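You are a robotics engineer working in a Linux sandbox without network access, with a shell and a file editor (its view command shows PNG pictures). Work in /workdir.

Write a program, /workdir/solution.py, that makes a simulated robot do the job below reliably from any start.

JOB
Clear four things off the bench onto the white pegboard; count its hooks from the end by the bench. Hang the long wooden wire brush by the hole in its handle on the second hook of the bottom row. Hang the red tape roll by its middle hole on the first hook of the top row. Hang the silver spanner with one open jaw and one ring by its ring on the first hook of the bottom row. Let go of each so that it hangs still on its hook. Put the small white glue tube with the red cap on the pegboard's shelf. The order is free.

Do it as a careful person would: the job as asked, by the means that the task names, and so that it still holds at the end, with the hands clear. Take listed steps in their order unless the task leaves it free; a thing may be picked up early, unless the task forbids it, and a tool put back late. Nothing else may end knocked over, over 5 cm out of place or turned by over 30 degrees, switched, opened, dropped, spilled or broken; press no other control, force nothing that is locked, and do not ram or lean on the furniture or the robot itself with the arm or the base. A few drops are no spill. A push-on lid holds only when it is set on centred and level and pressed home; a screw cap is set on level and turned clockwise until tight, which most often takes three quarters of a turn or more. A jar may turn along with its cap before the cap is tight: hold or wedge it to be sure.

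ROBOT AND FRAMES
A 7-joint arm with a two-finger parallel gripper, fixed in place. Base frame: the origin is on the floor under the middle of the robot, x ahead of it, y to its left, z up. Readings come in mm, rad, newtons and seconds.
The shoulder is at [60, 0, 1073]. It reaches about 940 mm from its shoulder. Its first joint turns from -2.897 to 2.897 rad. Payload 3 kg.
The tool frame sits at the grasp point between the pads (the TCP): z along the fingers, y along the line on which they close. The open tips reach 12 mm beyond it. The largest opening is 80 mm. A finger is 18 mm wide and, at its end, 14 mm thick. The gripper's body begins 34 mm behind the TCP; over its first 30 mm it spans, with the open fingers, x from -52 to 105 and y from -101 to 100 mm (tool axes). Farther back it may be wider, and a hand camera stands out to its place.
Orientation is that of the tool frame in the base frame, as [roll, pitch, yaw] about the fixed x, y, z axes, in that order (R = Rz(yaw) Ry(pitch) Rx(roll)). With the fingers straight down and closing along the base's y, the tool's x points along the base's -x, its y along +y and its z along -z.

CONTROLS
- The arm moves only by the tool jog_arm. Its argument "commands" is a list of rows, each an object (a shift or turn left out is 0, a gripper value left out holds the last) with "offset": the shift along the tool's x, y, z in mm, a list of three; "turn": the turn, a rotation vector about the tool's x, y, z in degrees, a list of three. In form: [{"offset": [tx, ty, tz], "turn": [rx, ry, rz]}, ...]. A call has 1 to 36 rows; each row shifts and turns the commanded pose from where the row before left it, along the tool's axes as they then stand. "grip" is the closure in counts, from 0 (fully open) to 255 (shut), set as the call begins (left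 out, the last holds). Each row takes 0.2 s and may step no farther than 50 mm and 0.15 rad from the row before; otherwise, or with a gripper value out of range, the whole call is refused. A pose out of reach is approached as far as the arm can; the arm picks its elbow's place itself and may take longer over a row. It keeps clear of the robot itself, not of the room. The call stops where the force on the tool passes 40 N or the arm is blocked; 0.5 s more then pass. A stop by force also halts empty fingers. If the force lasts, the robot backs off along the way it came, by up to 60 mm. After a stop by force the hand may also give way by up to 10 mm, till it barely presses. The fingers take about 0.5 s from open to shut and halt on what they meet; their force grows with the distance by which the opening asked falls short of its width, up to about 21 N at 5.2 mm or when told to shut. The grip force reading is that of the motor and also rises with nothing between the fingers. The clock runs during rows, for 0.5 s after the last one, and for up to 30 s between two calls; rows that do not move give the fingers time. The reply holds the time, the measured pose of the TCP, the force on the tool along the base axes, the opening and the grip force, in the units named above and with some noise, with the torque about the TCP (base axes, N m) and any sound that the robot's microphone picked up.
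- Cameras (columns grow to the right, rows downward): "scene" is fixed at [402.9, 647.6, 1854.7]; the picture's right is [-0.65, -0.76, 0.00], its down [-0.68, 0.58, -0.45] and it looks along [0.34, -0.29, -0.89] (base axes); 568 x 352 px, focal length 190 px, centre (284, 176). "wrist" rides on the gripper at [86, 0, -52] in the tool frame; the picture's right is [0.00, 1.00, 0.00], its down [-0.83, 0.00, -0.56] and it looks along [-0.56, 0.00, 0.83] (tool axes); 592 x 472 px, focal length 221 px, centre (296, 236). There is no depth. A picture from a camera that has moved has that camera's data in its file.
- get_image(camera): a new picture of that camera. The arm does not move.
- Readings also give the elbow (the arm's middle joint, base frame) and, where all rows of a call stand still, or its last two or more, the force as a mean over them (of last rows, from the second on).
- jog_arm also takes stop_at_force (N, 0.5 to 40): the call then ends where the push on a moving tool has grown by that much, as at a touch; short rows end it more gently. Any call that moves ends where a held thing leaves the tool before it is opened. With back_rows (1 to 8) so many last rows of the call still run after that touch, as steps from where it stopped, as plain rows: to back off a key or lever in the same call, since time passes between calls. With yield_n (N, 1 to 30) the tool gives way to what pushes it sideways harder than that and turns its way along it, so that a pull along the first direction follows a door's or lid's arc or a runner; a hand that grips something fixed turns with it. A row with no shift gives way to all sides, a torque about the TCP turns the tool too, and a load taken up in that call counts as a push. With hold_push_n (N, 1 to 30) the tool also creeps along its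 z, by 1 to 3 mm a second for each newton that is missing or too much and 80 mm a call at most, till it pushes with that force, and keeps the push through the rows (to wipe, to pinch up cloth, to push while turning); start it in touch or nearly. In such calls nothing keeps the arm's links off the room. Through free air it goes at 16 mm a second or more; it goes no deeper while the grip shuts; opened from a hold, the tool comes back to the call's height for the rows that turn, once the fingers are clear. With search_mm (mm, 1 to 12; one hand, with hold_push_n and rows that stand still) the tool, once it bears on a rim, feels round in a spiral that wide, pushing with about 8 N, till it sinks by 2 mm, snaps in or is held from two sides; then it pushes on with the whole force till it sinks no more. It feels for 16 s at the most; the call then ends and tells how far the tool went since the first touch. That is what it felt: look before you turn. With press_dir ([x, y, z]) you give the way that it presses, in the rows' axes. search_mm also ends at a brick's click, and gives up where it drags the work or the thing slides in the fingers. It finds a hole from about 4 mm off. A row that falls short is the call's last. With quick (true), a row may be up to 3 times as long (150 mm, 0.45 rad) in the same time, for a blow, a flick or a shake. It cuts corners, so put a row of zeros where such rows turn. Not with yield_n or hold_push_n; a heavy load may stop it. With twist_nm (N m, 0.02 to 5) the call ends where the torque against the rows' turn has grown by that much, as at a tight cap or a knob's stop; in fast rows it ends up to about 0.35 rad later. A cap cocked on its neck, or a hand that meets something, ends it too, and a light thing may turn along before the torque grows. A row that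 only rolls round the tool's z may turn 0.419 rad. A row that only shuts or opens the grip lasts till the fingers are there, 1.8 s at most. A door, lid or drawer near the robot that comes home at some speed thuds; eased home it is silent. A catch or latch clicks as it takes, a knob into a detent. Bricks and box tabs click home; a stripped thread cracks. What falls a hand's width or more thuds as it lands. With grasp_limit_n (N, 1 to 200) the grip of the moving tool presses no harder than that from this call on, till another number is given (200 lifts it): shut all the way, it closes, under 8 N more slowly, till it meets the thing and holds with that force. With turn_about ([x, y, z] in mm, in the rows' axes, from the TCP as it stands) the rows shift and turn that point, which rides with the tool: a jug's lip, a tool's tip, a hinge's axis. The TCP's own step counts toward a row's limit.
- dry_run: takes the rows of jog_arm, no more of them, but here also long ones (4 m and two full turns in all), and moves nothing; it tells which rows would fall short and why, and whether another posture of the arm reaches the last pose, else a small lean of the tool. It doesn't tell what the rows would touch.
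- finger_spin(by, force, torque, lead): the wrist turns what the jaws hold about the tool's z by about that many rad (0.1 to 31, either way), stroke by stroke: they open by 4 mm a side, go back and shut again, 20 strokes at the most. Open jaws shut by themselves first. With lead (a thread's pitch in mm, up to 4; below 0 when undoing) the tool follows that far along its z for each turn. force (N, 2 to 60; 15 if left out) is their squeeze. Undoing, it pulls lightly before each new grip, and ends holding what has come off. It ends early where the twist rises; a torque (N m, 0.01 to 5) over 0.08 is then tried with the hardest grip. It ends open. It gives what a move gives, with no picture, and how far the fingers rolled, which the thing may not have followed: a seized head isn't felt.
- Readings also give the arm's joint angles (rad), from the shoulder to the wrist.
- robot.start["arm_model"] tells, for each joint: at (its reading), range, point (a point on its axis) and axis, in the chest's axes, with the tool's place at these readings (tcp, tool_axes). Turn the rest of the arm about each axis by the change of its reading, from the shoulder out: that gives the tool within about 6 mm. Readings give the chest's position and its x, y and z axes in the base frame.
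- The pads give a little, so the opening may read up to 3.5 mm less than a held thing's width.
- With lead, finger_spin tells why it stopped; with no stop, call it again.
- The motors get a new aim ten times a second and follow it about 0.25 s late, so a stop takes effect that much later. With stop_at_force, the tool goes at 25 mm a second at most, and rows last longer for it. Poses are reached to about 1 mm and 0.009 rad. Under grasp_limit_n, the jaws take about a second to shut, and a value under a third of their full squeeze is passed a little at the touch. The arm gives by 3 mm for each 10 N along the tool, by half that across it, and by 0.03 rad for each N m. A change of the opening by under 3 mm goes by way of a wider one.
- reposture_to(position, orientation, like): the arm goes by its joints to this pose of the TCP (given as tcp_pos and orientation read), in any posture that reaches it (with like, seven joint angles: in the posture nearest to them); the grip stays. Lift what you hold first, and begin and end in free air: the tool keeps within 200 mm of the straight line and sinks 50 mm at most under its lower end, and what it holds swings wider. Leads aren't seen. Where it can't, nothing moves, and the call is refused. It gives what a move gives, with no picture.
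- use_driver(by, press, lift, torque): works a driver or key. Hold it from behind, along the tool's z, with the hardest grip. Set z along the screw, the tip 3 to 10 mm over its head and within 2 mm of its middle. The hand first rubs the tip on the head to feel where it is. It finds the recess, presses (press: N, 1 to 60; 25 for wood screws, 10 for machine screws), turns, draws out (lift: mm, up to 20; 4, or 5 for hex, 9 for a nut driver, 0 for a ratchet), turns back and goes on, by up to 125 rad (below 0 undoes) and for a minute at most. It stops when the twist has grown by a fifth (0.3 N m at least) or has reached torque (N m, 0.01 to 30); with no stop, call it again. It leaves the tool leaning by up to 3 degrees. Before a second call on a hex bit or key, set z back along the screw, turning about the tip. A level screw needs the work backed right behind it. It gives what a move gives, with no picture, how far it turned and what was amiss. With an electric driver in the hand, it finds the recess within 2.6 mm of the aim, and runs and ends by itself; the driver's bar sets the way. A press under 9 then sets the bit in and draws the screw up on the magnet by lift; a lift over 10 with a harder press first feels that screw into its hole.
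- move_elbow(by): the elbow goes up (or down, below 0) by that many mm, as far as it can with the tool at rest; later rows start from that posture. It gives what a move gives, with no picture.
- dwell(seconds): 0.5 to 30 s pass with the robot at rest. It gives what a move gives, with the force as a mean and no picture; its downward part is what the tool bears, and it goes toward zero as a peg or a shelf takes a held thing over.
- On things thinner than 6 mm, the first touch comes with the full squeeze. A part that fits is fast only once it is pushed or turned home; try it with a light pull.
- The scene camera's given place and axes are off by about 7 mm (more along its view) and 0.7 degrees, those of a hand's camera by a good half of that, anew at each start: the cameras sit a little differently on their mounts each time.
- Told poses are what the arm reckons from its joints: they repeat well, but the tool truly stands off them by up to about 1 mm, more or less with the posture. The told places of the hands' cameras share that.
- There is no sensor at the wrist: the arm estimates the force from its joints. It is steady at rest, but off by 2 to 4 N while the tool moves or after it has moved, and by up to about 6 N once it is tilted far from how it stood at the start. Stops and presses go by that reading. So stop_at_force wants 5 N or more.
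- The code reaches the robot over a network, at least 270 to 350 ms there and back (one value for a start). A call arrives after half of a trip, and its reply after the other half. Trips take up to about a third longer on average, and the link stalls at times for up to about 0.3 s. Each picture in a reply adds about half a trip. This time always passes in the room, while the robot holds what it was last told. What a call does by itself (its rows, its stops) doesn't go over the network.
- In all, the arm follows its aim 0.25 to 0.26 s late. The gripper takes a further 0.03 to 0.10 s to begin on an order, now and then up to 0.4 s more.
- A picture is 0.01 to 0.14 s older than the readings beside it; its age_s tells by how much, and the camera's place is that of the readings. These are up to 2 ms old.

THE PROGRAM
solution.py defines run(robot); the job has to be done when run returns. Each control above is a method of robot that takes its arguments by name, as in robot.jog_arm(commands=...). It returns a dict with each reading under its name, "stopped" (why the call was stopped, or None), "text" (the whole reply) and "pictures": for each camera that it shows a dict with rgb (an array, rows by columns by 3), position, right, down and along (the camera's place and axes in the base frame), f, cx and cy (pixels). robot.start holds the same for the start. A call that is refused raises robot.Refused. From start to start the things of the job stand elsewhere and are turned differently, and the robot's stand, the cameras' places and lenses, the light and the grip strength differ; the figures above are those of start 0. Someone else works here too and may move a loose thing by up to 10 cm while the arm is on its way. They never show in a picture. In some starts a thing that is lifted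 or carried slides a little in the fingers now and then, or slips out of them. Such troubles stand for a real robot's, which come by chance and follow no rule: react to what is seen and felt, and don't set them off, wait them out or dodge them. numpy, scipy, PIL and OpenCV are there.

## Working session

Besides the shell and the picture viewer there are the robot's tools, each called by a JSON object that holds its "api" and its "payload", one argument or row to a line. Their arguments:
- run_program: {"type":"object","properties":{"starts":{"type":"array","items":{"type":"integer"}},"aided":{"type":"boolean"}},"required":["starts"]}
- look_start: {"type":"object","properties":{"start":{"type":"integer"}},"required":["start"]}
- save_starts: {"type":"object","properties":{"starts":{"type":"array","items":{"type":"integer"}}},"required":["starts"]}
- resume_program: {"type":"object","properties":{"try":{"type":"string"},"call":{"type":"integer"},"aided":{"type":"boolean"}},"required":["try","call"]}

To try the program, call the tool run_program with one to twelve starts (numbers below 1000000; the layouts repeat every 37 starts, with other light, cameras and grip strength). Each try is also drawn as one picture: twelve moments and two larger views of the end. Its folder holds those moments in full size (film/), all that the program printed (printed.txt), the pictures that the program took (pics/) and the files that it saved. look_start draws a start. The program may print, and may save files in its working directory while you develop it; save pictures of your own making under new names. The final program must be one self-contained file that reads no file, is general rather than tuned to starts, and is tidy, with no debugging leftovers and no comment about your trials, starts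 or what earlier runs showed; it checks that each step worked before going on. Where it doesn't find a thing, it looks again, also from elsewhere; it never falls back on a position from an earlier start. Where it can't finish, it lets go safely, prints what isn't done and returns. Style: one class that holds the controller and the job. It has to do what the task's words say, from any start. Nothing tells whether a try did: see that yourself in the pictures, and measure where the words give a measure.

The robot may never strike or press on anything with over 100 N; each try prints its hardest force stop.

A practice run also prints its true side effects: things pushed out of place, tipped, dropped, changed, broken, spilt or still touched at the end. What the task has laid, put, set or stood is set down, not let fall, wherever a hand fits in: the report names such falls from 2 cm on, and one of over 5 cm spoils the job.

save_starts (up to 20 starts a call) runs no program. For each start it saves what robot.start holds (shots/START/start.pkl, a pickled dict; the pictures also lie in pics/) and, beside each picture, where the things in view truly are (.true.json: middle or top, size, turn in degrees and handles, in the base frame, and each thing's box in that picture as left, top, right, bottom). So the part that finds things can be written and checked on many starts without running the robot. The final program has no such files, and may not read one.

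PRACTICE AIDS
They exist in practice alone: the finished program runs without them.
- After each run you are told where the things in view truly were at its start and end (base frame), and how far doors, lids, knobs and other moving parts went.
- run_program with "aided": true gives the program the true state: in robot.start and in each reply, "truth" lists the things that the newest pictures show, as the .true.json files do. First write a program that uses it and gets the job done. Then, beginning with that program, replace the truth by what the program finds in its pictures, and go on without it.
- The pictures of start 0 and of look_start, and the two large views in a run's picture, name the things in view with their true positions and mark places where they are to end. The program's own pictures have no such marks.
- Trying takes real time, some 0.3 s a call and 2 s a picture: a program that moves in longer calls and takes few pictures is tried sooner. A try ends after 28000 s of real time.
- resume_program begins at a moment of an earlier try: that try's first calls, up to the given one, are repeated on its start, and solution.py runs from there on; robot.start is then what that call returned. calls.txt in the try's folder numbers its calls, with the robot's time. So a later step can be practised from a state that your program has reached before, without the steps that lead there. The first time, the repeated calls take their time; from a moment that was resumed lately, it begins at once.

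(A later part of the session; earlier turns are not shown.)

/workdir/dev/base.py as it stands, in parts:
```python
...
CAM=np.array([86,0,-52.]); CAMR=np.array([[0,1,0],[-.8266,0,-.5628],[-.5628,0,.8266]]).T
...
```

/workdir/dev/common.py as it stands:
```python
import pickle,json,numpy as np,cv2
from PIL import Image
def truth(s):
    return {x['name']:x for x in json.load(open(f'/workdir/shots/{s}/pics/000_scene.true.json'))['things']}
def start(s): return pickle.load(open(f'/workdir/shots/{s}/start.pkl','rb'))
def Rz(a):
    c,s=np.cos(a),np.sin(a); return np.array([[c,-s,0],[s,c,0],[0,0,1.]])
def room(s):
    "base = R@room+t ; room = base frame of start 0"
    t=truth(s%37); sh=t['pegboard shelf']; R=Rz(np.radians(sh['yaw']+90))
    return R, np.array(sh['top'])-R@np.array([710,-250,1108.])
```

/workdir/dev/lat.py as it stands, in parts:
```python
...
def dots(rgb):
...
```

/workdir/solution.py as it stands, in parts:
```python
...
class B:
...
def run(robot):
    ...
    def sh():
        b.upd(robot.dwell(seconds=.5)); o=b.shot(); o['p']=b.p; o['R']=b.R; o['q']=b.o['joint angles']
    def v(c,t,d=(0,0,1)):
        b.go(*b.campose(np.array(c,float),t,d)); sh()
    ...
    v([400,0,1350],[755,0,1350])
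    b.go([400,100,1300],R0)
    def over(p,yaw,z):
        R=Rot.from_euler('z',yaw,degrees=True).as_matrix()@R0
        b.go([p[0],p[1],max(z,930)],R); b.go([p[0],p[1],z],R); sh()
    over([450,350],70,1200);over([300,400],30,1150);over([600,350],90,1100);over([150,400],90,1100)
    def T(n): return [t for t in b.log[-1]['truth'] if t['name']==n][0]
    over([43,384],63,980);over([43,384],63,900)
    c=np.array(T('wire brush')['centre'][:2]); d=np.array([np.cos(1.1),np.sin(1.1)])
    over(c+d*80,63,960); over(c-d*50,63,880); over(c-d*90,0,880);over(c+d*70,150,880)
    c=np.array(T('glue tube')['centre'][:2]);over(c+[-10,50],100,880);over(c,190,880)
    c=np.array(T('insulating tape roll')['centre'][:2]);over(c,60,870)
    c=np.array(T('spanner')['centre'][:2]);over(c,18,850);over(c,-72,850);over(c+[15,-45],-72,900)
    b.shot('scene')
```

View /workdir/v/a.png

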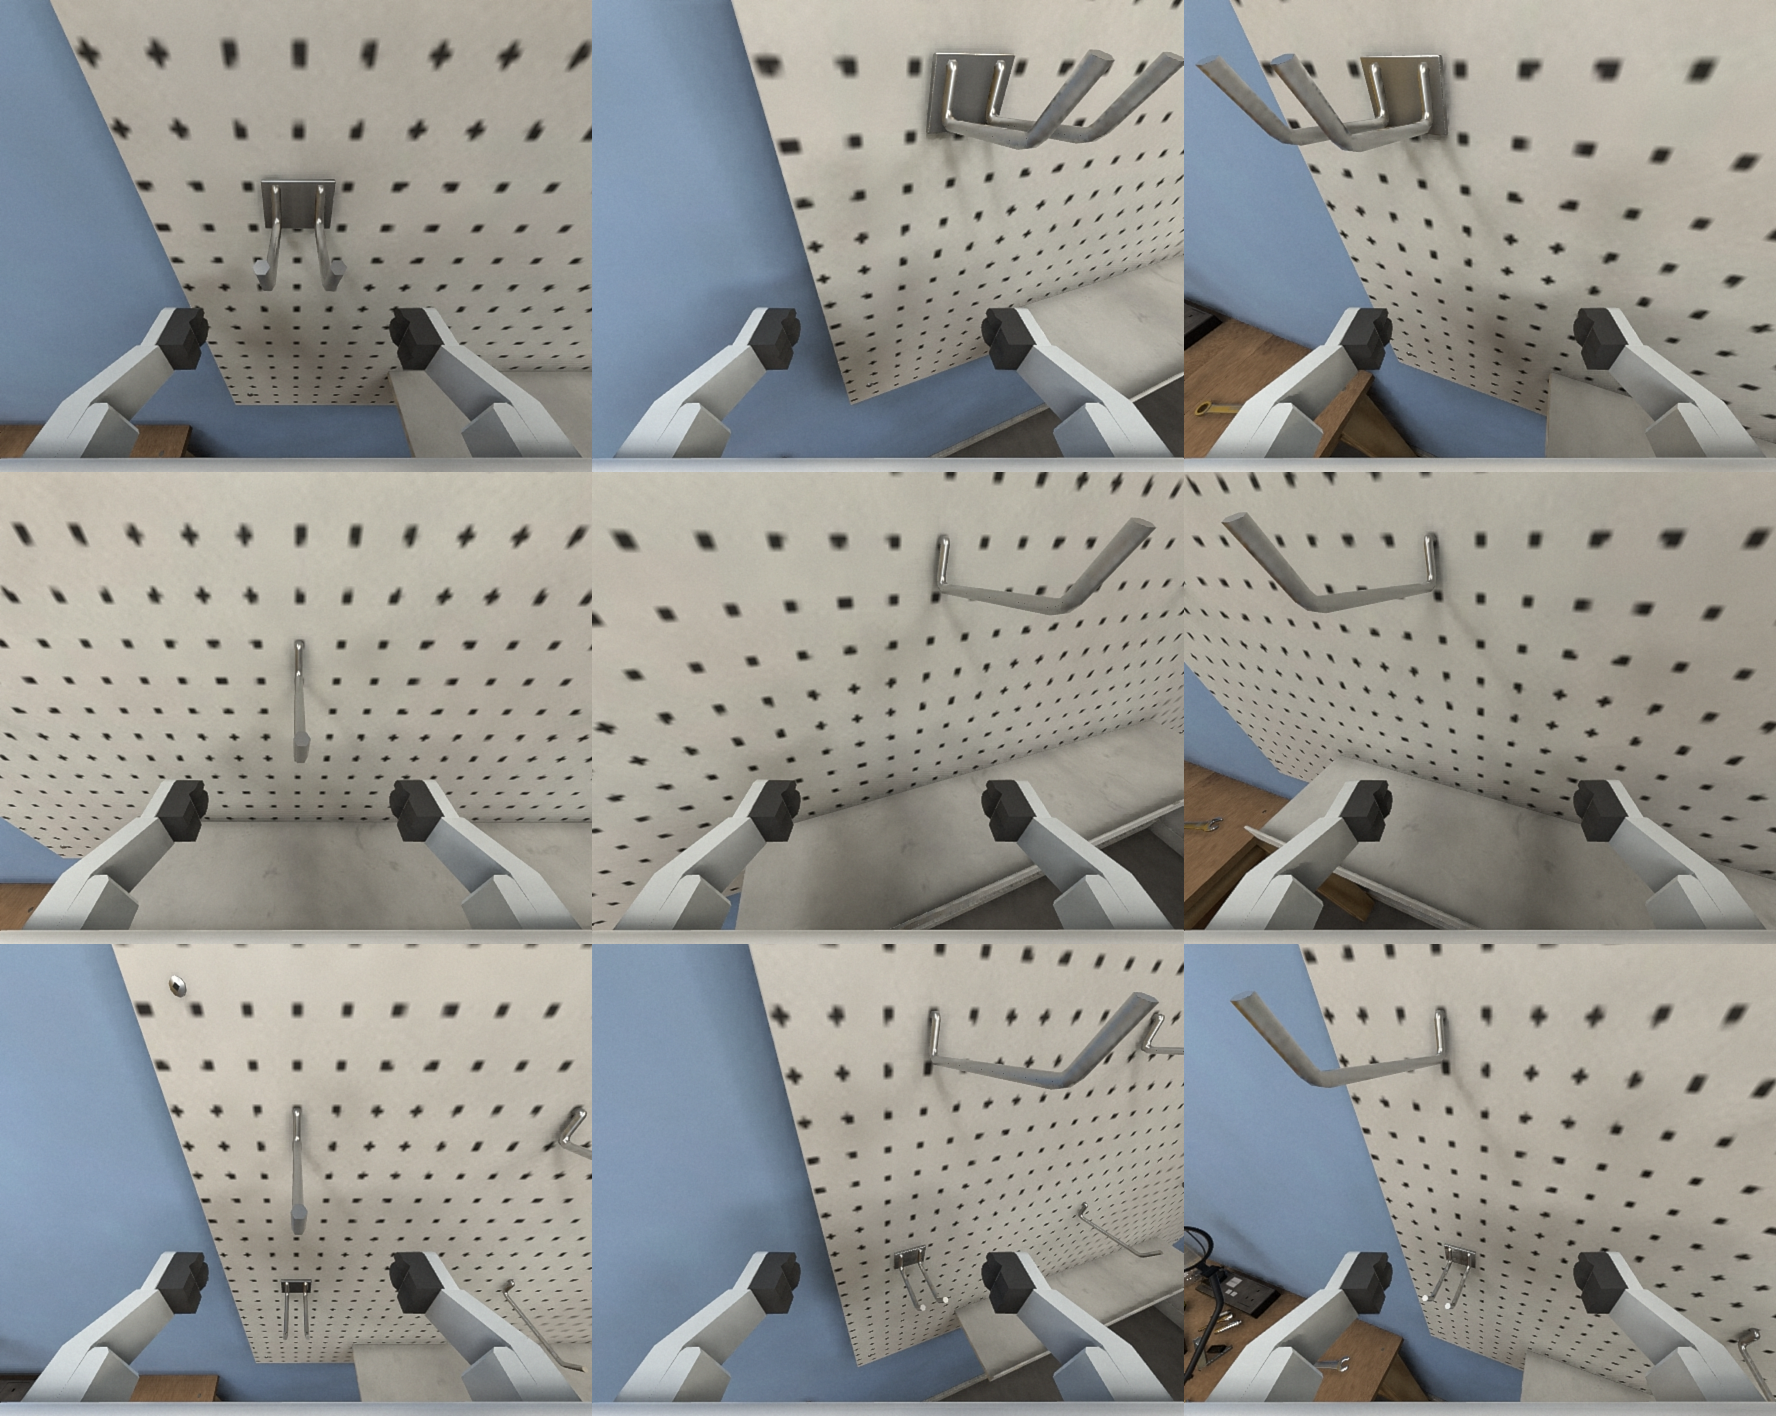

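View /workdir/v/b.png

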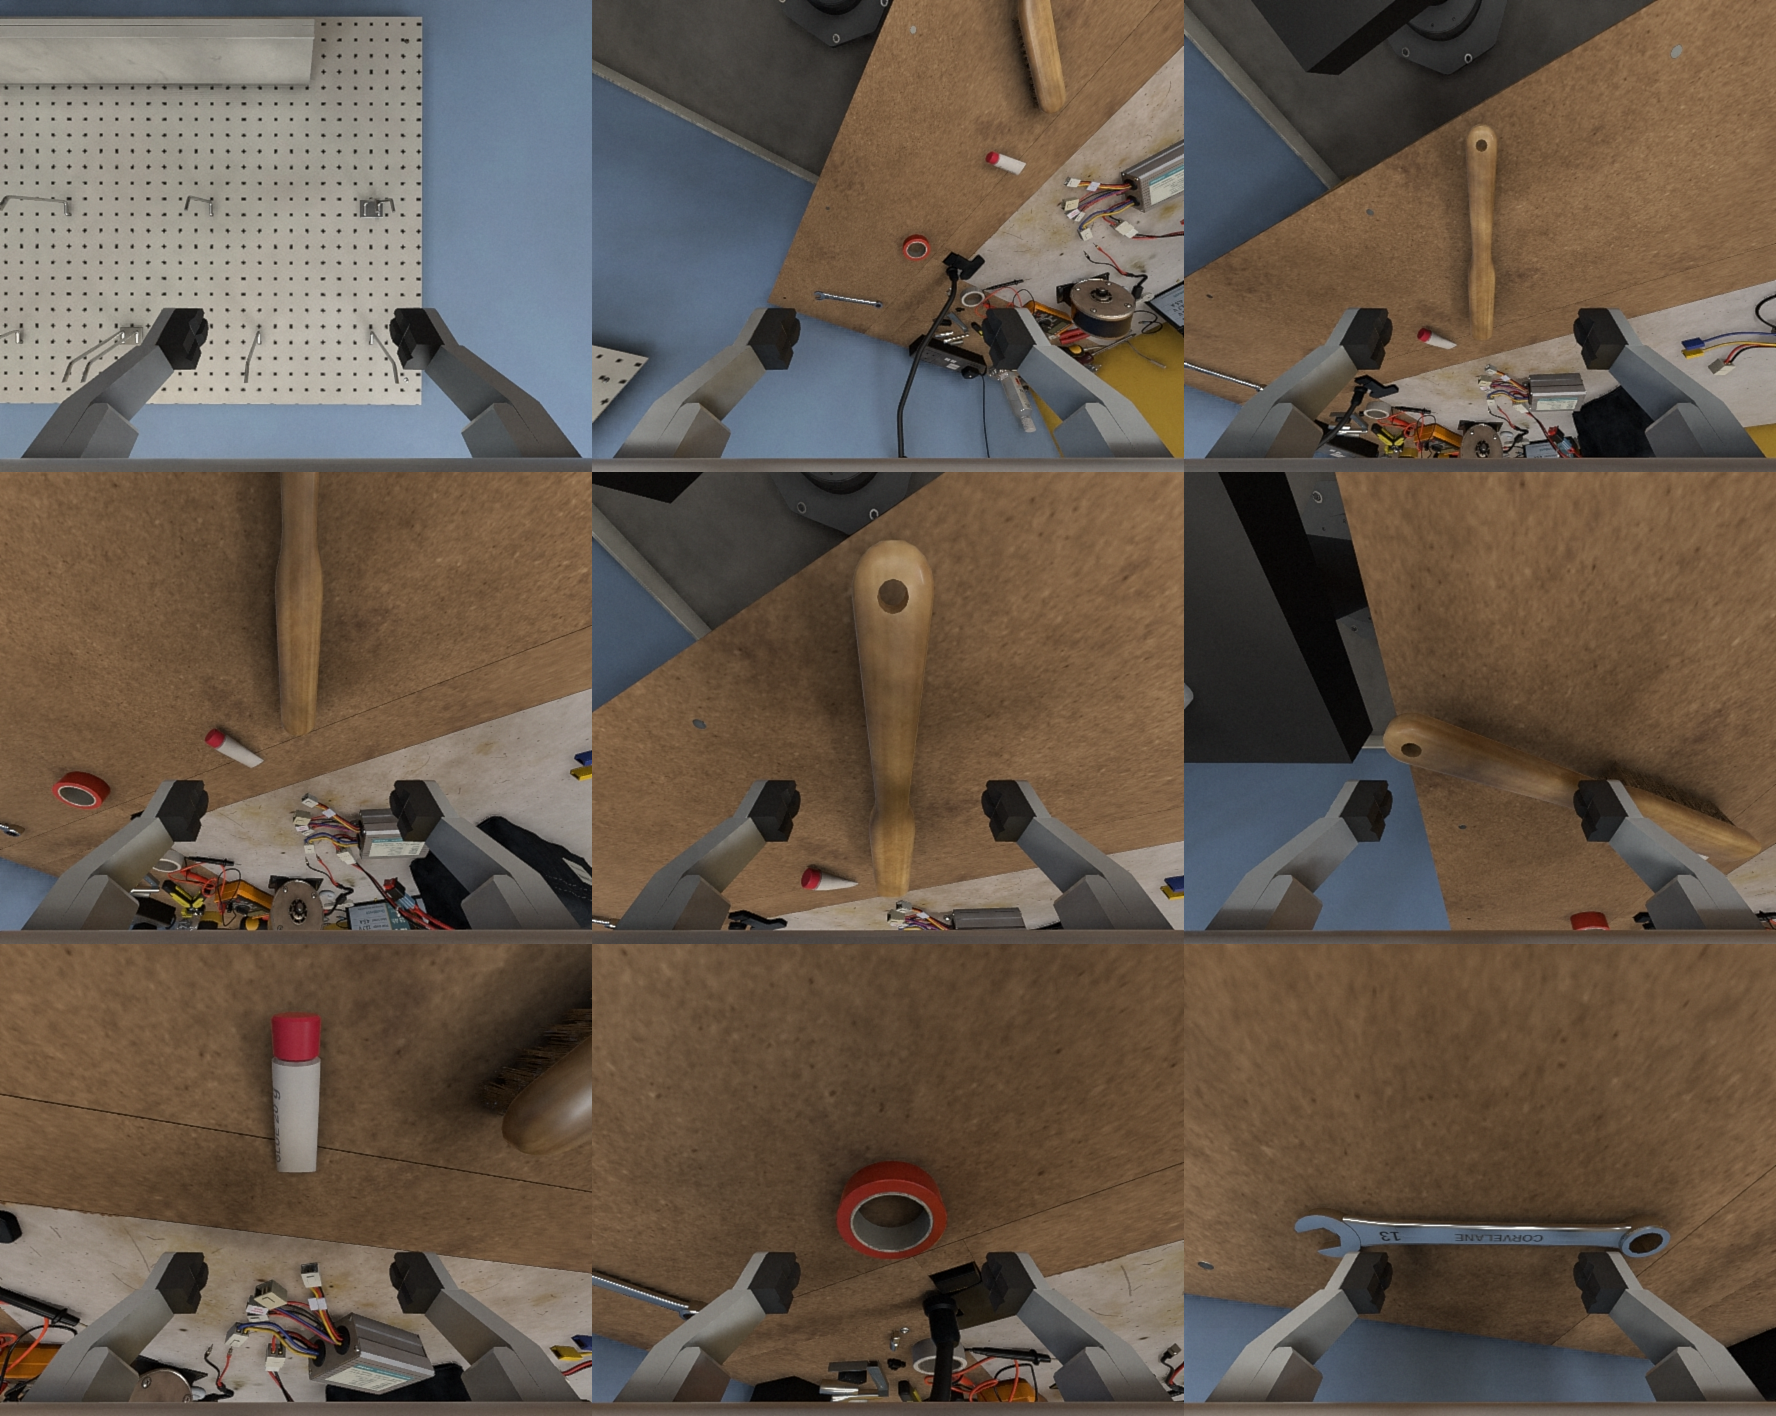

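```bash
cd /workdir; cat > dev/t2.py <<'E'
import sys;sys.path.insert(0,'/workdir/dev')
from common import *
from lat import *
from base import CAM,CAMR
np.set_printoptions(suppress=True,precision=4,linewidth=150)
LL=pickle.load(open('runs/005_start0/log.pkl','rb'));L=LL[:21]
V=[];ids=[]
for n,o in enumerate(L):
    p=o['pictures']['wrist']
    C=o['R']@CAMR@Rot.from_rotvec([.004,.003,0]).as_matrix();c=o['p']+o['R']@([86.5,1.3,-52.4]+CAMR@[-1.3,3.6,6.5])
    px=dots(p['rgb'])
    r=np.c_[(px-[295.5,235.5])/221,np.ones(len(px))]@C.T
    w=c+r*((759.6-c[0])/r[:,:1]);q=(w[:,1:]-[119.4,1320.4])/25.4;ij=q.round()
    ok=(abs(q-ij).max(1)<.15)&(r[:,0]/np.linalg.norm(r,axis=1)>.4)&(ij[:,0]<=3)&(ij[:,1]>=-12)
    V.append((o['p'],o['R'],px[ok],ij[ok]))
def cam(x,p,R,e=np.zeros(6)):
    R=R@Rot.from_rotvec(e[3:]).as_matrix()
    return p+e[:3]+R@x[4:7],R@CAMR@Rot.from_rotvec(x[7:10]).as_matrix()
def res(x,full=False):
    out=[]
    for i,(p,R,px,ij) in enumerate(V):
        P=np.c_[np.zeros(len(ij)),ij*25.4]@Rz(x[3]).T+x[:3]
        c,C=cam(x,p,R,x[10+6*i:16+6*i])
        q=(P-c)@C
        out.append((q[:,:2]/q[:,2:]*221+[295.5,235.5]-px).ravel())
    if full: return out
    e=x[10:].reshape(-1,6)
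    return np.concatenate(out+[(e[:,:3]/.3*.4).ravel(),(e[:,3:]/.001*.4).ravel()])
x0=np.r_[759.6,119.4,1320.4,0,80,0,-50,0,0,0,np.zeros(6*len(V))]
r=least_squares(res,x0,loss='soft_l1',x_scale='jac');x=r.x
print(x[:10]);print(x[10:].reshape(-1,6).std(0));print([round(float(np.median(abs(a))),2) for a in res(x,True)])
cams=[cam(x,o['p'],o['R'],x[10+6*i:16+6*i] if i<21 else np.zeros(6))+(o['pictures']['wrist']['rgb'],) for i,o in enumerate(LL[:-1])]
pickle.dump(cams,open('dev/cams5.pkl','wb'))
E
python3 dev/t2.py
cat >> dev/common.py <<'E'
def rect(cam,o,eu,ev,ur,vr,s,grid=10):
    c,C,im=cam[:3]
    u=np.arange(ur[0],ur[1],1/s);v=np.arange(vr[0],vr[1],1/s)[::-1]
    P=np.array(o)+u[None,:,None]*np.array(eu)+v[:,None,None]*np.array(ev)
    q=(P-c)@C; m=(q[...,:2]/q[...,2:]*221+[295.5,235.5]).astype('f4')
    out=cv2.remap(im,m[...,0],m[...,1],cv2.INTER_CUBIC)
    if grid:
        o2=out.copy()
        for a in range(int(np.ceil(ur[0]/grid))*grid,int(ur[1]),grid):
            k=int(round((a-u[0])*s));cv2.line(o2,(k,0),(k,9999),(0,255,255));cv2.putText(out,str(a),(k,10),0,.35,(255,255,0));cv2.putText(o2,str(a),(k,10),0,.35,(255,255,0))
        for a in range(int(np.ceil(vr[0]/grid))*grid,int(vr[1]),grid):
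            k=int(round((v[0]-a)*s));cv2.line(o2,(0,k),(9999,k),(0,255,255));cv2.putText(out,str(a),(0,k),0,.35,(255,255,0));cv2.putText(o2,str(a),(0,k),0,.35,(255,255,0))
        out=cv2.addWeighted(out,.7,o2,.3,0)
    return out
def tri(cams,obs):
    A=np.zeros((3,3));b=np.zeros(3);Ls=[]
    for k,px in obs.items():
        c,C=cams[k][:2];d=C@np.r_[(np.array(px)-[295.5,235.5])/221,1];d/=np.linalg.norm(d);M=np.eye(3)-np.outer(d,d);A+=M;b+=M@c;Ls.append((M,c))
    p=np.linalg.solve(A,b);return p.round(1),[round(float(np.linalg.norm(M@(p-c))),1) for M,c in Ls]
def save(rows,n='a'):
    if isinstance(rows,np.ndarray): rows=[[rows]]
    rows=[np.hstack([np.pad(i,((0,max(j.shape[0] for j in r)-i.shape[0]),(0,0),(0,0))) for i in r]) for r in rows];w=max(r.shape[1] for r in rows)
    Image.fromarray(np.vstack([np.pad(r,((0,0),(0,w-r.shape[1]),(0,0))) for r in rows])).save(f'/workdir/v/{n}.png')
def grid(ims,k,n='a'): save([ims[i:i+k] for i in range(0,len(ims),k)],n)
E
python3 -c "
import sys;sys.path.insert(0,'dev')
from common import *
cams=pickle.load(open('dev/cams5.pkl','rb'))
print(tri(cams,{4:(260,268),5:(1099-592,56),6:(1210-1184,62)}),tri(cams,{4:(339,268),5:(1170-592,58),6:(1283-1184,59)}))
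print(tri(cams,{9:(302,742-472),10:(1143-592,523-472),11:(1234-1184,519-472)}),tri(cams,{14:(299,1213-944),15:(1145-592,997-944),16:(1243-1184,997-944)}))
save([[rect(cams[k],[759.6,y,z],[1,0,0],[0,0,1],(-125,5),(-35,10),6.5,5) for k in ks] for ks,y,z in (((5,6),128,1320.4),((10,11),-135.5,1320.4),((15,16),118.5,1320.4+203.2))])
"
```

```text
[ 766.9144  118.0992 1317.3151   -0.0007   78.0617   -1.0339  -41.0939    0.0049    0.0021   -0.0006]
[0.0347 0.6386 0.4976 0.0004 0.0005 0.0003]
[0.14, 0.12, nan, nan, 0.14, nan, nan, nan, nan, nan, nan, nan, nan, 0.33, nan, 1.88, nan, nan, nan, 0.1, 0.14]
(array([ 706.6,  128.5, 1314.6]), [0.5, 0.5, 0.5]) (array([ 706.7,  106.6, 1314.7]), [0.2, 0.1, 0.3])
(array([ 681. , -136.6, 1315.9]), [0.1, 0.1, 0.1]) (array([ 670.7,  116.7, 1519.9]), [1.0, 1.0, 0.2])
numpy/_core/fromnumeric.py:3860: RuntimeWarning: Mean of empty slice.
  return _methods._mean(a, axis=axis, dtype=dtype,
numpy/_core/_methods.py:144: RuntimeWarning: invalid value encountered in scalar divide
  ret = ret.dtype.type(ret / rcount)
```

View /workdir/v/a.png

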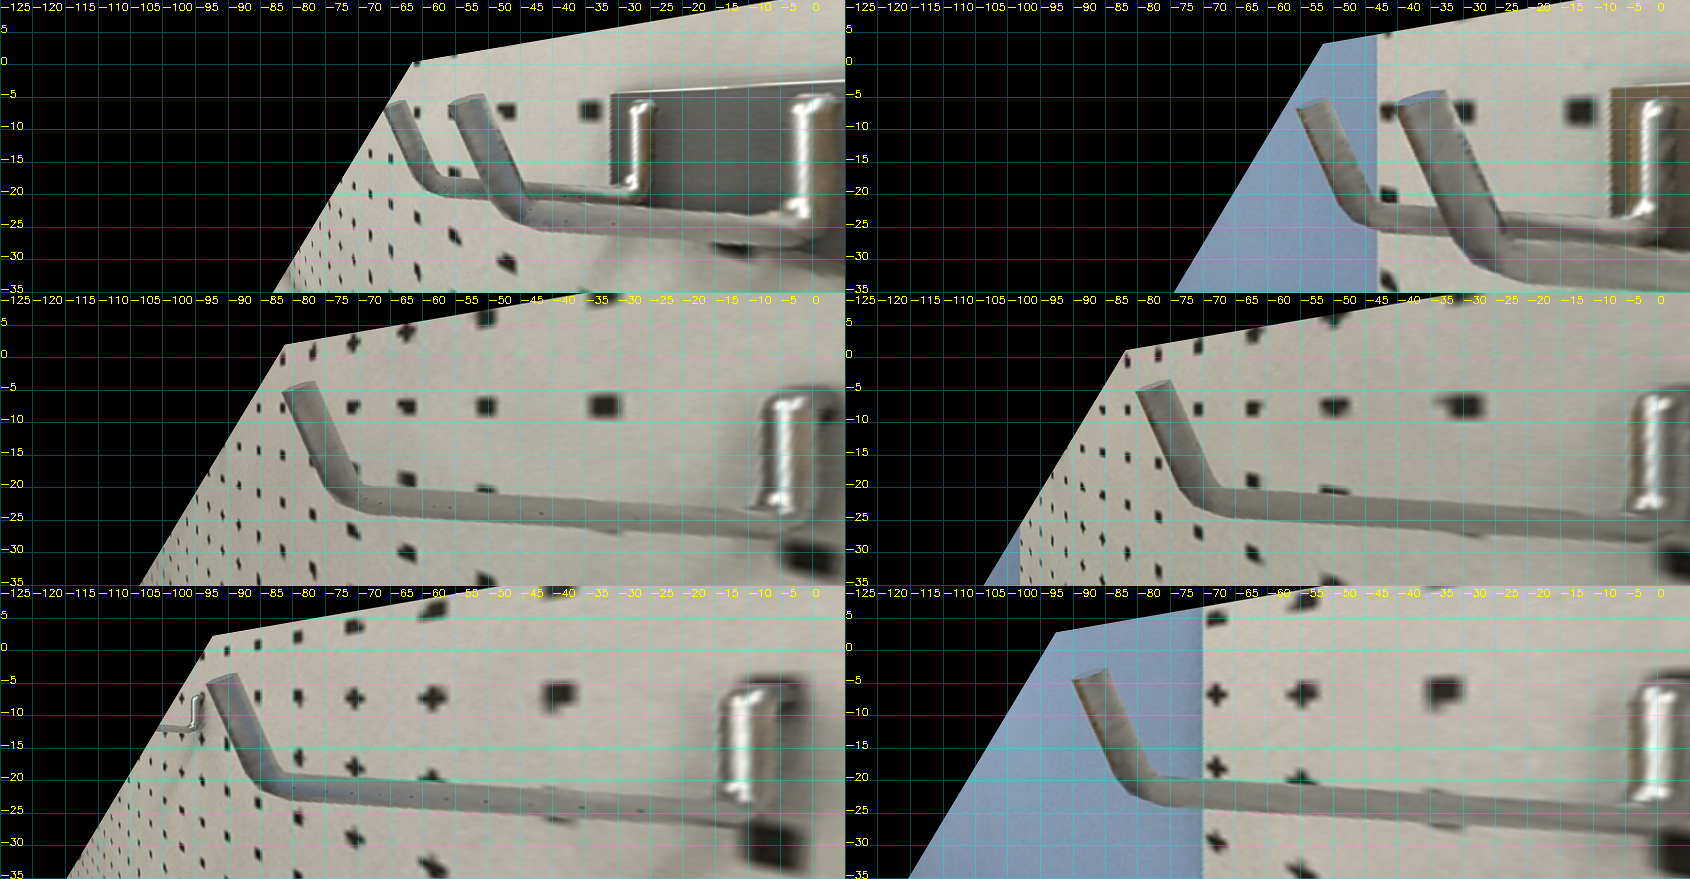

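```bash
cd /workdir; python3 - <<'E'
s=open('dev/t2.py').read()
s=s.replace("ij=q.round()","near=np.argsort(np.linalg.norm(w-c,axis=1))[:40];sh=np.angle(np.exp(2j*np.pi*q[near]).mean(0))/2/np.pi;sh[1]=(sh[1]-(0 if o['R'][2,0]<.3 else -.45)+.5)%1-.5+(0 if o['R'][2,0]<.3 else -.45);print(n,sh.round(2),end=';');q=q-sh;ij=q.round()")
open('dev/t2.py','w').write(s)
E
python3 dev/t2.py
python3 -c "
import sys;sys.path.insert(0,'dev')
from common import *
cams=pickle.load(open('dev/cams5.pkl','rb'))
print(tri(cams,{4:(260,268),5:(1099-592,56),6:(1210-1184,62)}),tri(cams,{4:(339,268),5:(1170-592,58),6:(1283-1184,59)}))
print(tri(cams,{9:(302,742-472),10:(1143-592,523-472),11:(1234-1184,519-472)}),tri(cams,{14:(299,1213-944),15:(1145-592,997-944),16:(1243-1184,997-944)}))
"
```

```text
0 [0.02 0.02];1 [ 0.08 -0.14];2 [-0.11 -0.19];3 [-0.11 -0.18];4 [-0.14 -0.24];5 [-0.08 -0.22];6 [-0.12 -0.2 ];7 [-0.11 -0.19];8 [-0.12 -0.19];9 [-0.12 -0.24];10 [-0.11 -0.23];11 [-0.14 -0.21];12 [-0.13 -0.19];13 [-0.1  -0.19];14 [-0.13 -0.19];15 [-0.11 -0.23];16 [-0.14 -0.2 ];17 [-0.12 -0.19];18 [-0.14 -0.2 ];19 [ 0.06 -0.17];20 [0.01 0.01];[ 759.585   117.9329 1317.8142   -0.0003   81.8308   -1.5897  -47.2552    0.0044    0.0021   -0.0009]
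[0.1709 0.1216 0.1385 0.0007 0.0008 0.0003]
[0.14, 0.14, 0.13, 0.2, 0.31, 0.27, 0.31, 0.19, 0.2, 0.23, 0.23, 0.23, 0.2, 0.14, 0.19, 0.23, 0.2, 0.16, 0.13, 0.14, 0.14]
(array([ 701.6,  129.2, 1318.5]), [0.2, 0.2, 0.2]) (array([ 701.7,  106.9, 1318.6]), [0.3, 0.3, 0.1])
(array([ 676.1, -136.1, 1319.9]), [0.4, 0.3, 0.1]) (array([ 666.4,  118. , 1523.8]), [0.4, 0.3, 0.1])
```

```bash
cd /workdir; python3 -c "
import sys;sys.path.insert(0,'dev')
from common import *
cams=pickle.load(open('dev/cams5.pkl','rb'))
r1=[rect(cams[k],[759.6,y,z],[1,0,0],[0,0,1],(x,x+50),(-28,8),11,5) for k,y,z,x in ((5,129.2,1317.8,-65),(10,-136,1317.8,-90),(15,118,1317.8+203.2,-100))]
print('hole top',tri(cams,{28:(892.5-592,596-472),29:(1411-1184,750-472),25:(1481-1184,145)}))
B=Rz(np.radians(63));S=Rz(np.radians(-72))
r2=[rect(cams[25],[77,452,853],B[:,0],B[:,1],(-140,140),(-25,25),4),rect(cams[28],[77,452,860],B[:,0],B[:,1],(-140,-85),(-18,18),10,5)]
r3=[rect(cams[29],[77,452,860],B[:,0],B[:,1],(-140,-85),(-18,18),8,5),rect(cams[30],[77,452,820],B[:,0],B[:,2],(-140,140),(-10,70),4)]
r4=[rect(cams[36],[662,496,826],S[:,0],S[:,1],(-95,95),(-22,22),6),rect(cams[35],[662,496,828],S[:,0],S[:,1],(-95,-50),(-15,15),11,5)]
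r5=[rect(cams[34],[662,496,828],S[:,0],S[:,1],(-95,95),(-22,22),6),cams[35][2]]
save([r1,r2,r3,r4,r5])
"
```

```text
hole top (array([ 21.6, 341.4, 860.3]), [0.2, 0.2, 0.2])
```

View /workdir/v/a.png

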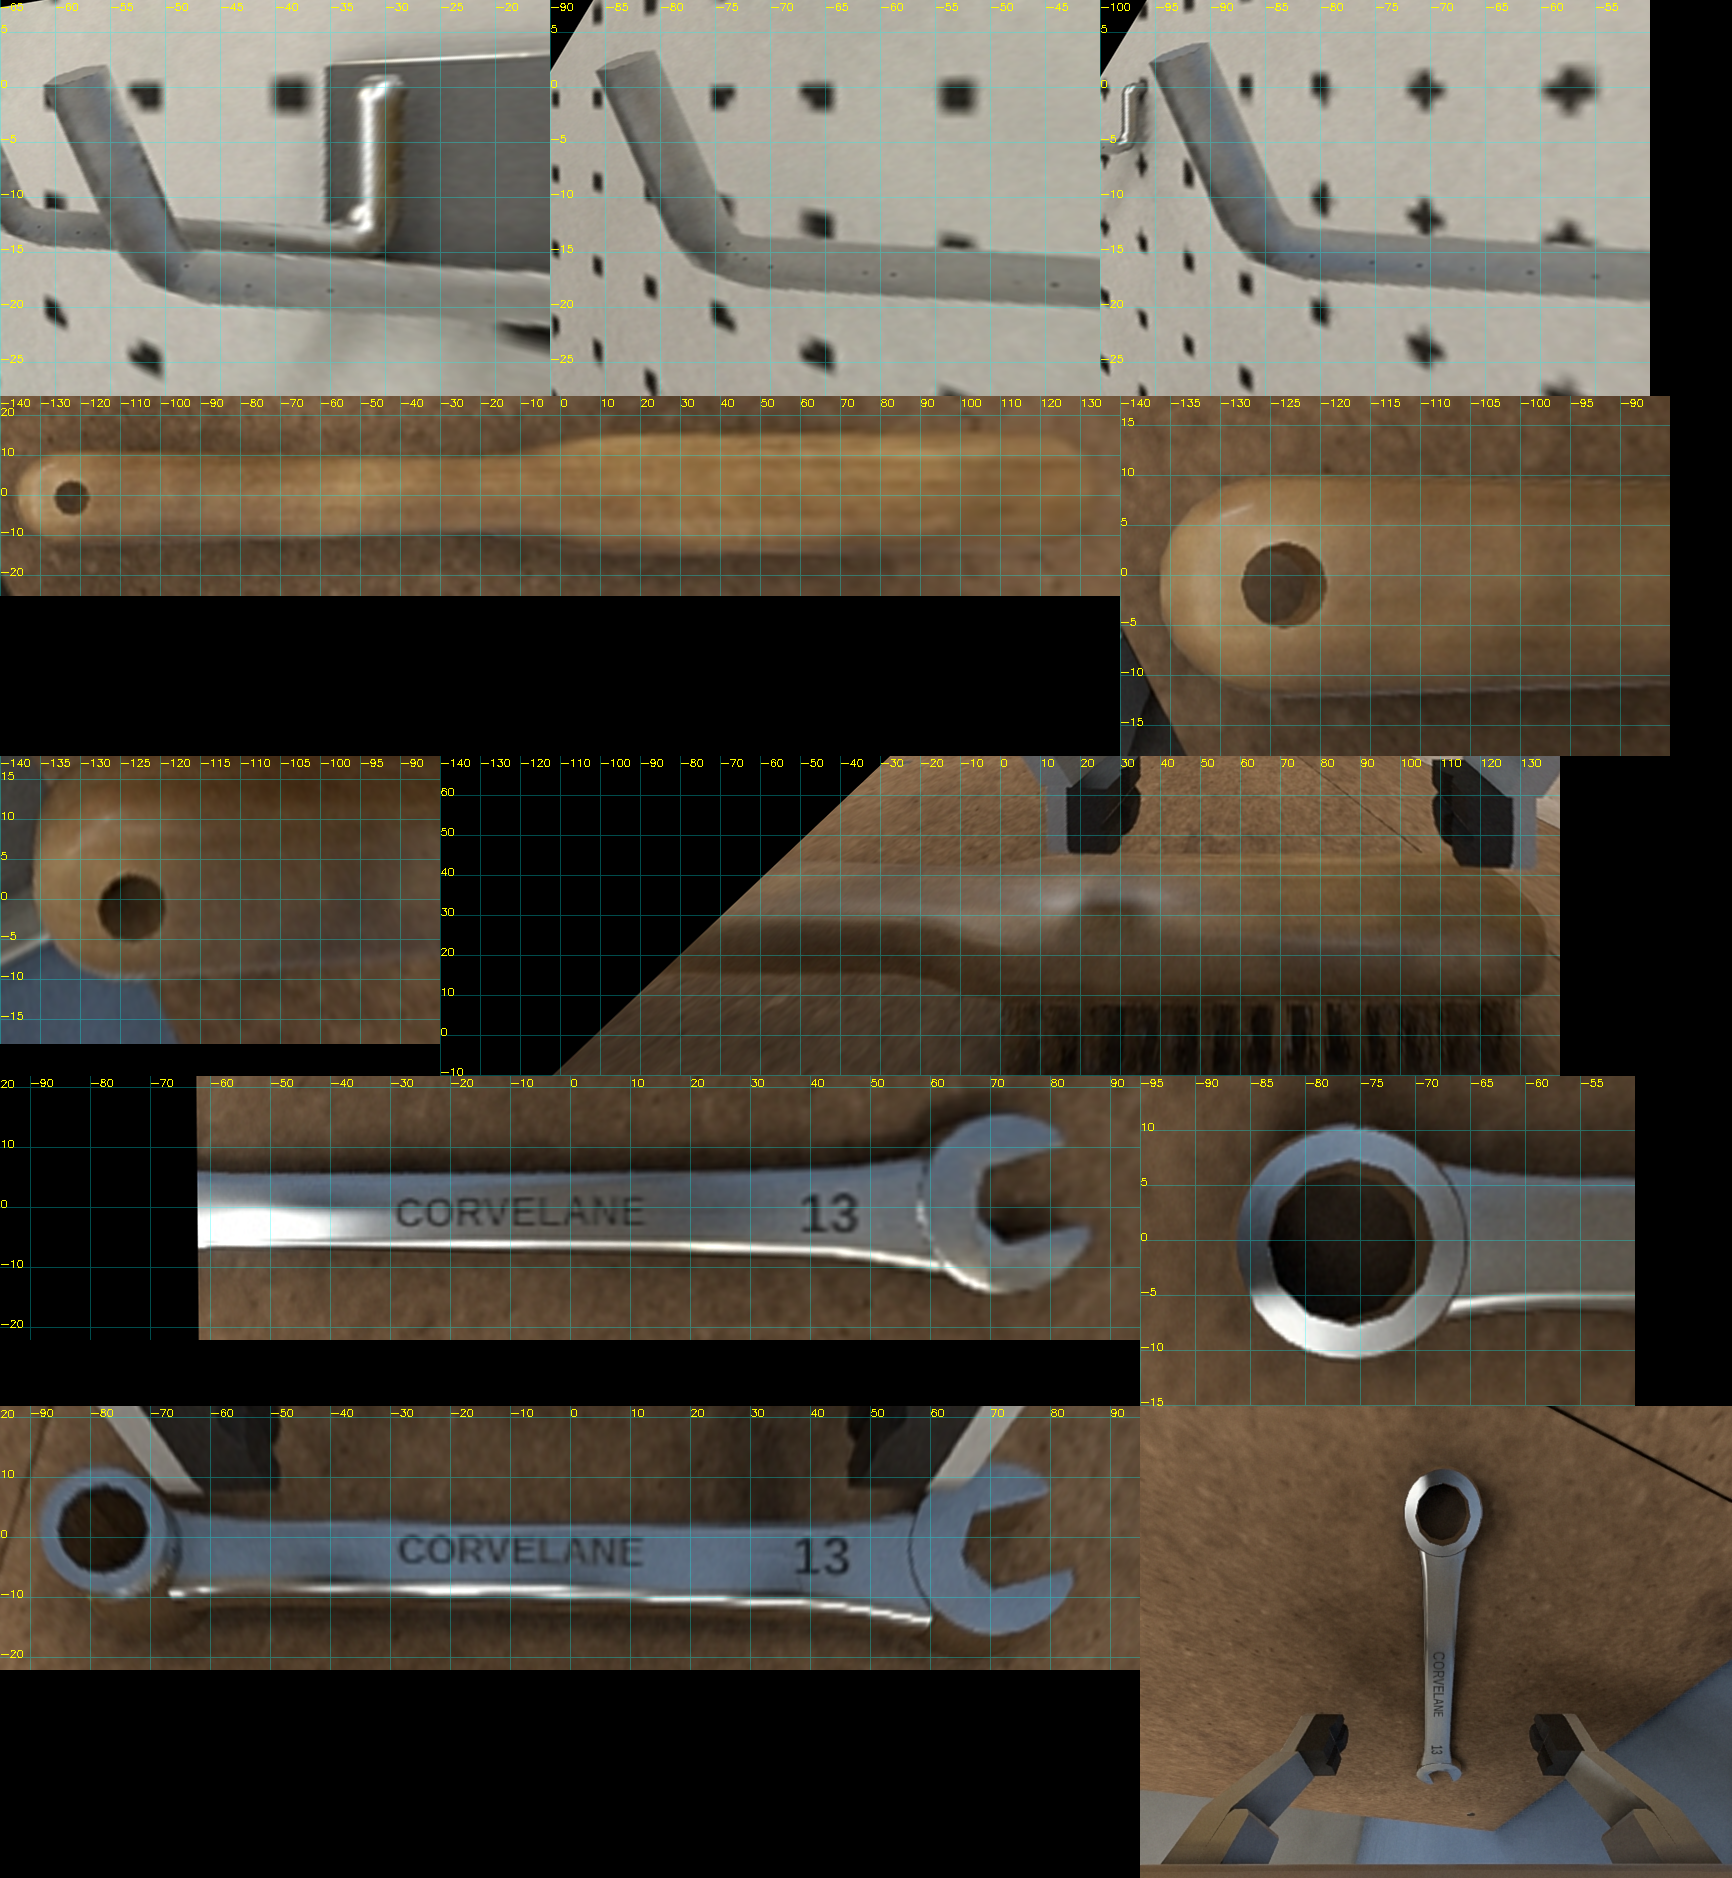

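```bash
cd /workdir; cat > dev/base.py <<'E'
import pickle, numpy as np, cv2
from scipy.spatial.transform import Rotation as Rot
np.set_printoptions(suppress=True,precision=3,linewidth=170)
def unit(v): v=np.asarray(v,float); return v/np.linalg.norm(v)
CAM=np.array([86,0,-52.]); CAMR=np.array([[0,1,0],[-.8266,0,-.5628],[-.5628,0,.8266]]).T
def down(yaw):
    x=np.array([np.cos(yaw),np.sin(yaw),0]);z=np.array([0,0,-1.]);return np.c_[x,np.cross(z,x),z]
def facing(th):
    z=np.array([np.cos(th),0,-np.sin(th)]);x=np.array([np.sin(th),0,np.cos(th)]);return np.c_[x,np.cross(z,x),z]
class B:
    def __init__(s,robot):
        s.r=robot; s.upd(robot.start if 'tcp_pos' in robot.start else robot.dwell(seconds=.5)); s.log=[]; s.cp,s.cR=s.p,s.R
    def upd(s,o):
        s.o=o; s.p=np.array(o['tcp_pos'],float); s.R=Rot.from_euler('xyz',o['orientation']).as_matrix(); return o
    def path(s,poses,step=40,ang=.12,say=True,**k):
        rows=[]
        for p,R in poses:
            rv=Rot.from_matrix(s.cR.T@R).as_rotvec(); d=np.array(p)-s.cp
            n=int(max(1,np.ceil(np.linalg.norm(d)/step),np.ceil(np.linalg.norm(rv)/ang)))
            Rc=s.cR
            for i in range(n):
                rows.append(dict(offset=(Rc.T@d/n).tolist(),turn=np.degrees(rv/n).tolist())); Rc=Rc@Rot.from_rotvec(rv/n).as_matrix()
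            s.cp,s.cR=np.array(p,float),R
        for i in range(0,len(rows),36):
            s.upd(s.r.jog_arm(commands=rows[i:i+36],**k))
            if s.o['stopped']: print('STOP',s.o['text']); s.cp,s.cR=s.p,s.R; break
        if say: s.say(p,R)
    def say(s,p,R):
        print('go',np.round(p),'err',(R.T@(s.p-p)).round(1),Rot.from_matrix(R.T@s.R).as_rotvec().round(3),np.round(s.o['joint angles'],1),(s.R.T@s.o['contact_force']).round(1),(s.R.T@s.o['torque']).round(2),s.o['width'],s.o['grasp_force'],s.o['time_s'])
    def go(s,p,R=None,**k): s.path([(p,s.cR if R is None else R)],**k)
    def rep(s,p,R,like):
        s.upd(s.r.reposture_to(position=list(map(float,p)),orientation=Rot.from_matrix(R).as_euler('xyz').tolist(),like=like)); s.cp,s.cR=np.array(p,float),R; s.say(p,R)
    def shot(s,cam='wrist'):
        o=s.r.get_image(camera=cam); o['p']=s.p;o['R']=s.R; s.log.append(o); pickle.dump(s.log,open('log.pkl','wb')); return o
    def T(s,n): return [t for t in s.o['truth'] if t['name']==n][0]
E
cat dev/base.py > solution.py; cat >> solution.py <<'E'
def run(robot):
    b=B(robot)
    b.go([450,0,1300])
    t=b.T('wire brush');yaw=np.radians(t['yaw']+180);R=down(yaw);g=np.array(t['centre'])+R[:,0]*58;g[2]=853
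    b.rep(g+[0,0,200],R,[1.6,-.3,0,2.5,0,1,0]);print(b.o['text']);b.shot()
    b.go(g+[0,0,50],grip=110);b.shot()
    t=b.T('wire brush');yaw=np.radians(t['yaw']+180);R=down(yaw);g=np.array(t['centre'])+R[:,0]*58;g[2]=853
    b.go(g+[0,0,50],R);b.go(g,step=15);b.shot()
    b.go(g,grip=255);b.shot()
    b.go(g+[0,0,50],step=10);b.shot();print(b.log[-1]['truth'][0])
    b.go(g+[0,0,300]);b.shot()
    tip=np.array([676.2,-136.1,1320]);R=facing(np.radians(60));h=np.array([65.5,0,0])
    b.rep(tip-R@h-R[:,2]*30-[120,0,0],R,[-.2,-.2,0,1.8,0,.9,-3.1]);b.shot()
    b.go(tip-R@h-R[:,2]*30,R,step=20);b.shot()
    b.go(tip-R@h-R[:,2]*13,R,step=5);b.shot();print(b.log[-1]['truth'][0])
    b.go(b.cp)
E
```

```text
(no output)
```

{"api": "run_program", "payload": {
  "starts": [0],
  "aided": true
}}

```text
start 0: the program ran to its end; ended at 28 s after 21 calls; force stops 0; side effects: wire brush is still touched; picture: runs/006_start0/film.png
truly, at the start (base frame, mm): wire brush middle [77.0, 452.0, 840.0], turned 63.0 degrees; bottom second pegboard hook top [709.0, -136.0, 1303.0], turned -90.0 degrees; insulating tape roll middle [438.0, 548.0, 829.0], turned -101.0 degrees; top left pegboard hook top [703.0, 118.0, 1507.0], turned -90.0 degrees; spanner middle [662.0, 496.0, 824.0], turned -72.0 degrees; bottom left pegboard hook top [726.0, 118.0, 1302.0], turned -90.0 degrees; glue tube middle [220.0, 580.0, 826.0], turned -80.0 degrees; pegboard shelf top [710.0, -250.0, 1108.0], turned -90.0 degrees
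truly, at the end (base frame, mm): wire brush middle [618.0, -136.0, 1232.0], turned -180.0 degrees; bottom second pegboard hook top [709.0, -136.0, 1303.0], turned -90.0 degrees; insulating tape roll middle [438.0, 548.0, 829.0], turned -101.0 degrees; top left pegboard hook top [703.0, 118.0, 1507.0], turned -90.0 degrees; spanner middle [662.0, 496.0, 824.0], turned -72.0 degrees; bottom left pegboard hook top [726.0, 118.0, 1302.0], turned -90.0 degrees; glue tube middle [220.0, 580.0, 826.0], turned -80.0 degrees; pegboard shelf top [710.0, -250.0, 1108.0], turned -90.0 degrees
.   ] [-0.  -0.5  0.   2.   0.   1.7 -0. ] [ 1.3 -0.2  0.1] [-0.17 -0.1   0.22] 79.9 0.1 1.6
go [  51.  400. 1053.] err [0.2 0.1 0.2] [ 0.007 -0.004 -0.002] [ 1.2 -0.5  0.4  2.6  0.2  1.   0.3] [ 0.4  0.5 -1.4] [ 0.15 -0.01 -0.  ] 79.9 0.0 4.6
time_s: 4.6
tcp_pos: [50.5, 400.2, 1052.8]
orientation: [-3.135, 0.004, -2.04]
contact_force: [-0.6, -0.1, 1.4]
torque: [-0.06, -0.14, 0.0]
width: 79.9
grasp_force: 0.0
joint angles: [1.183, -0.464, 0.394, 2.559, 0.194, 1.026, 0.337]
elbow: [3.0, -56.1, 1390.0]
chest position: [0.0, 0.1, 1073.1]
chest axes: [[1.0, 0.0001, 0.0], [-0.0001, 1.0, 0.0], [0.0, 0.0, 1.0]]
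go [ 51. 400. 903.] err [ 0.5 -0.2  0.3] [-0.002  0.004 -0.002] [ 1.1 -0.1  0.5  2.7  0.1  0.5  0.4] [-1.2  0.3 -0.5] [-0.15  0.24 -0.08] 46.1 0.1 6.6
go [ 51. 400. 903.] err [ 0.3 -0.1  0.1] [-0.002  0.    -0.   ] [ 1.1 -0.1  0.5  2.7  0.1  0.5  0.4] [-1.  -0.2 -0.1] [-0.16  0.25 -0.07] 46.1 0.1 8.0
go [ 51. 400. 853.] err [-0.1  0.4 -0.4] [-0.002  0.    -0.   ] [ 1.1  0.   0.5  2.7 -0.   0.4  0.5] [ 1.   1.4 -0.5] [ 0.18 -0.06 -0.  ] 46.1 0.0 9.6
go [ 51. 400. 853.] err [ 0.   0.4 -0.4] [-0.004  0.002 -0.002] [ 1.1  0.   0.5  2.7 -0.   0.4  0.5] [ 1.4  1.9 -0.6] [ 0.22 -0.08  0.  ] 20.3 20.9 11.2
go [ 51. 400. 903.] err [-0.1 -0.2 -0.4] [-0.002  0.    -0.002] [ 1.1 -0.1  0.5  2.7  0.1  0.5  0.4] [ 0.4 -0.5  0.5] [-0.03  0.05  0.28] 20.4 20.1 13.6
{'name': 'wire brush', 'centre': [75.0, 447.0, 873.0], 'size': [266.0, 30.0, 40.0], 'yaw': 63.0, 'tilt': 15, 'foot_top_z': [820.0, 926.0], 'handles': [[43.0, 385.0, 905.0]]}
go [  51.  400. 1153.] err [ 0.8 -0.2  0.1] [-0.002  0.003 -0.   ] [ 1.2 -0.5  0.4  2.4  0.2  1.3  0.3] [-0.5  0.8  0.9] [0.12 0.37 0.1 ] 20.4 20.8 16.2
go [ 484. -136. 1313.] err [ 0.1  0.  -0.4] [-0.002  0.001  0.   ] [ 0.3 -0.7 -0.4  2.2 -0.2  1.1 -3.2] [-0.3 -0.2  0.2] [-0.11 -0.01 -0.01] 20.4 20.7 22.4
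go [ 604. -136. 1313.] err [ 0.1  0.8 -0.7] [ 0.     0.001 -0.   ] [ 0.4 -0.3 -0.6  1.9 -0.1  1.  -3.3] [-1.8  0.3 -0.2] [-0.1   0.12  0.09] 20.6 21.3 24.9
go [ 613. -136. 1299.] err [-0.4 -0.1 -0.1] [-0.001  0.001 -0.002] [ 0.4 -0.3 -0.6  1.9 -0.1  0.9 -3.3] [-1.6  1.8 -1.6] [0.06 0.16 0.01] 20.4 21.0 26.9
{'name': 'wire brush', 'centre': [618.0, -136.0, 1232.0], 'size': [266.0, 30.0, 40.0], 'yaw': -180.0, 'tilt': 76, 'foot_top_z': [1098.0, 1365.0], 'handles': [[625.0, -136.0, 1308.0]]}
go [ 613. -136. 1299.] err [-0.5  0.  -0.1] [-0.001  0.001 -0.002] [ 0.4 -0.3 -0.6  1.9 -0.1  0.9 -3.3] [-1.6  1.5 -1.7] [0.03 0.15 0.03] 20.4 20.8 28.3
```

```bash
cd /workdir; cat > dev/sheet.py <<'E'
import sys;sys.path.insert(0,'/workdir/dev')
from common import *
import glob
d=glob.glob(f'/workdir/runs/{int(sys.argv[1]):03d}_*')[0]
fs=sorted(glob.glob(d+'/pics/*.png'),key=lambda f:int(f.split('/')[-1].split('_')[0]))
sel=eval('np.arange(len(fs))['+sys.argv[2]+']');sc=float(sys.argv[3]) if len(sys.argv)>3 else .6
crop=eval(sys.argv[4]) if len(sys.argv)>4 else None
ims=[]
for k in sel:
    im=np.array(Image.open(fs[k]).convert('RGB'))
    if crop: im=im[crop[1]:crop[3],crop[0]:crop[2]]
    im=cv2.resize(im,None,fx=sc,fy=sc,interpolation=cv2.INTER_AREA if sc<1 else cv2.INTER_CUBIC);cv2.putText(im,f'{k}:'+fs[k].split('/')[-1][:4],(2,12),0,.45,(255,255,0));ims.append(im)
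grid(ims,max(1,1500//ims[0].shape[1]));print(len(fs))
E
python3 dev/sheet.py 6 '[4,5,6,7,8,9,10]'
```

```text
11
```

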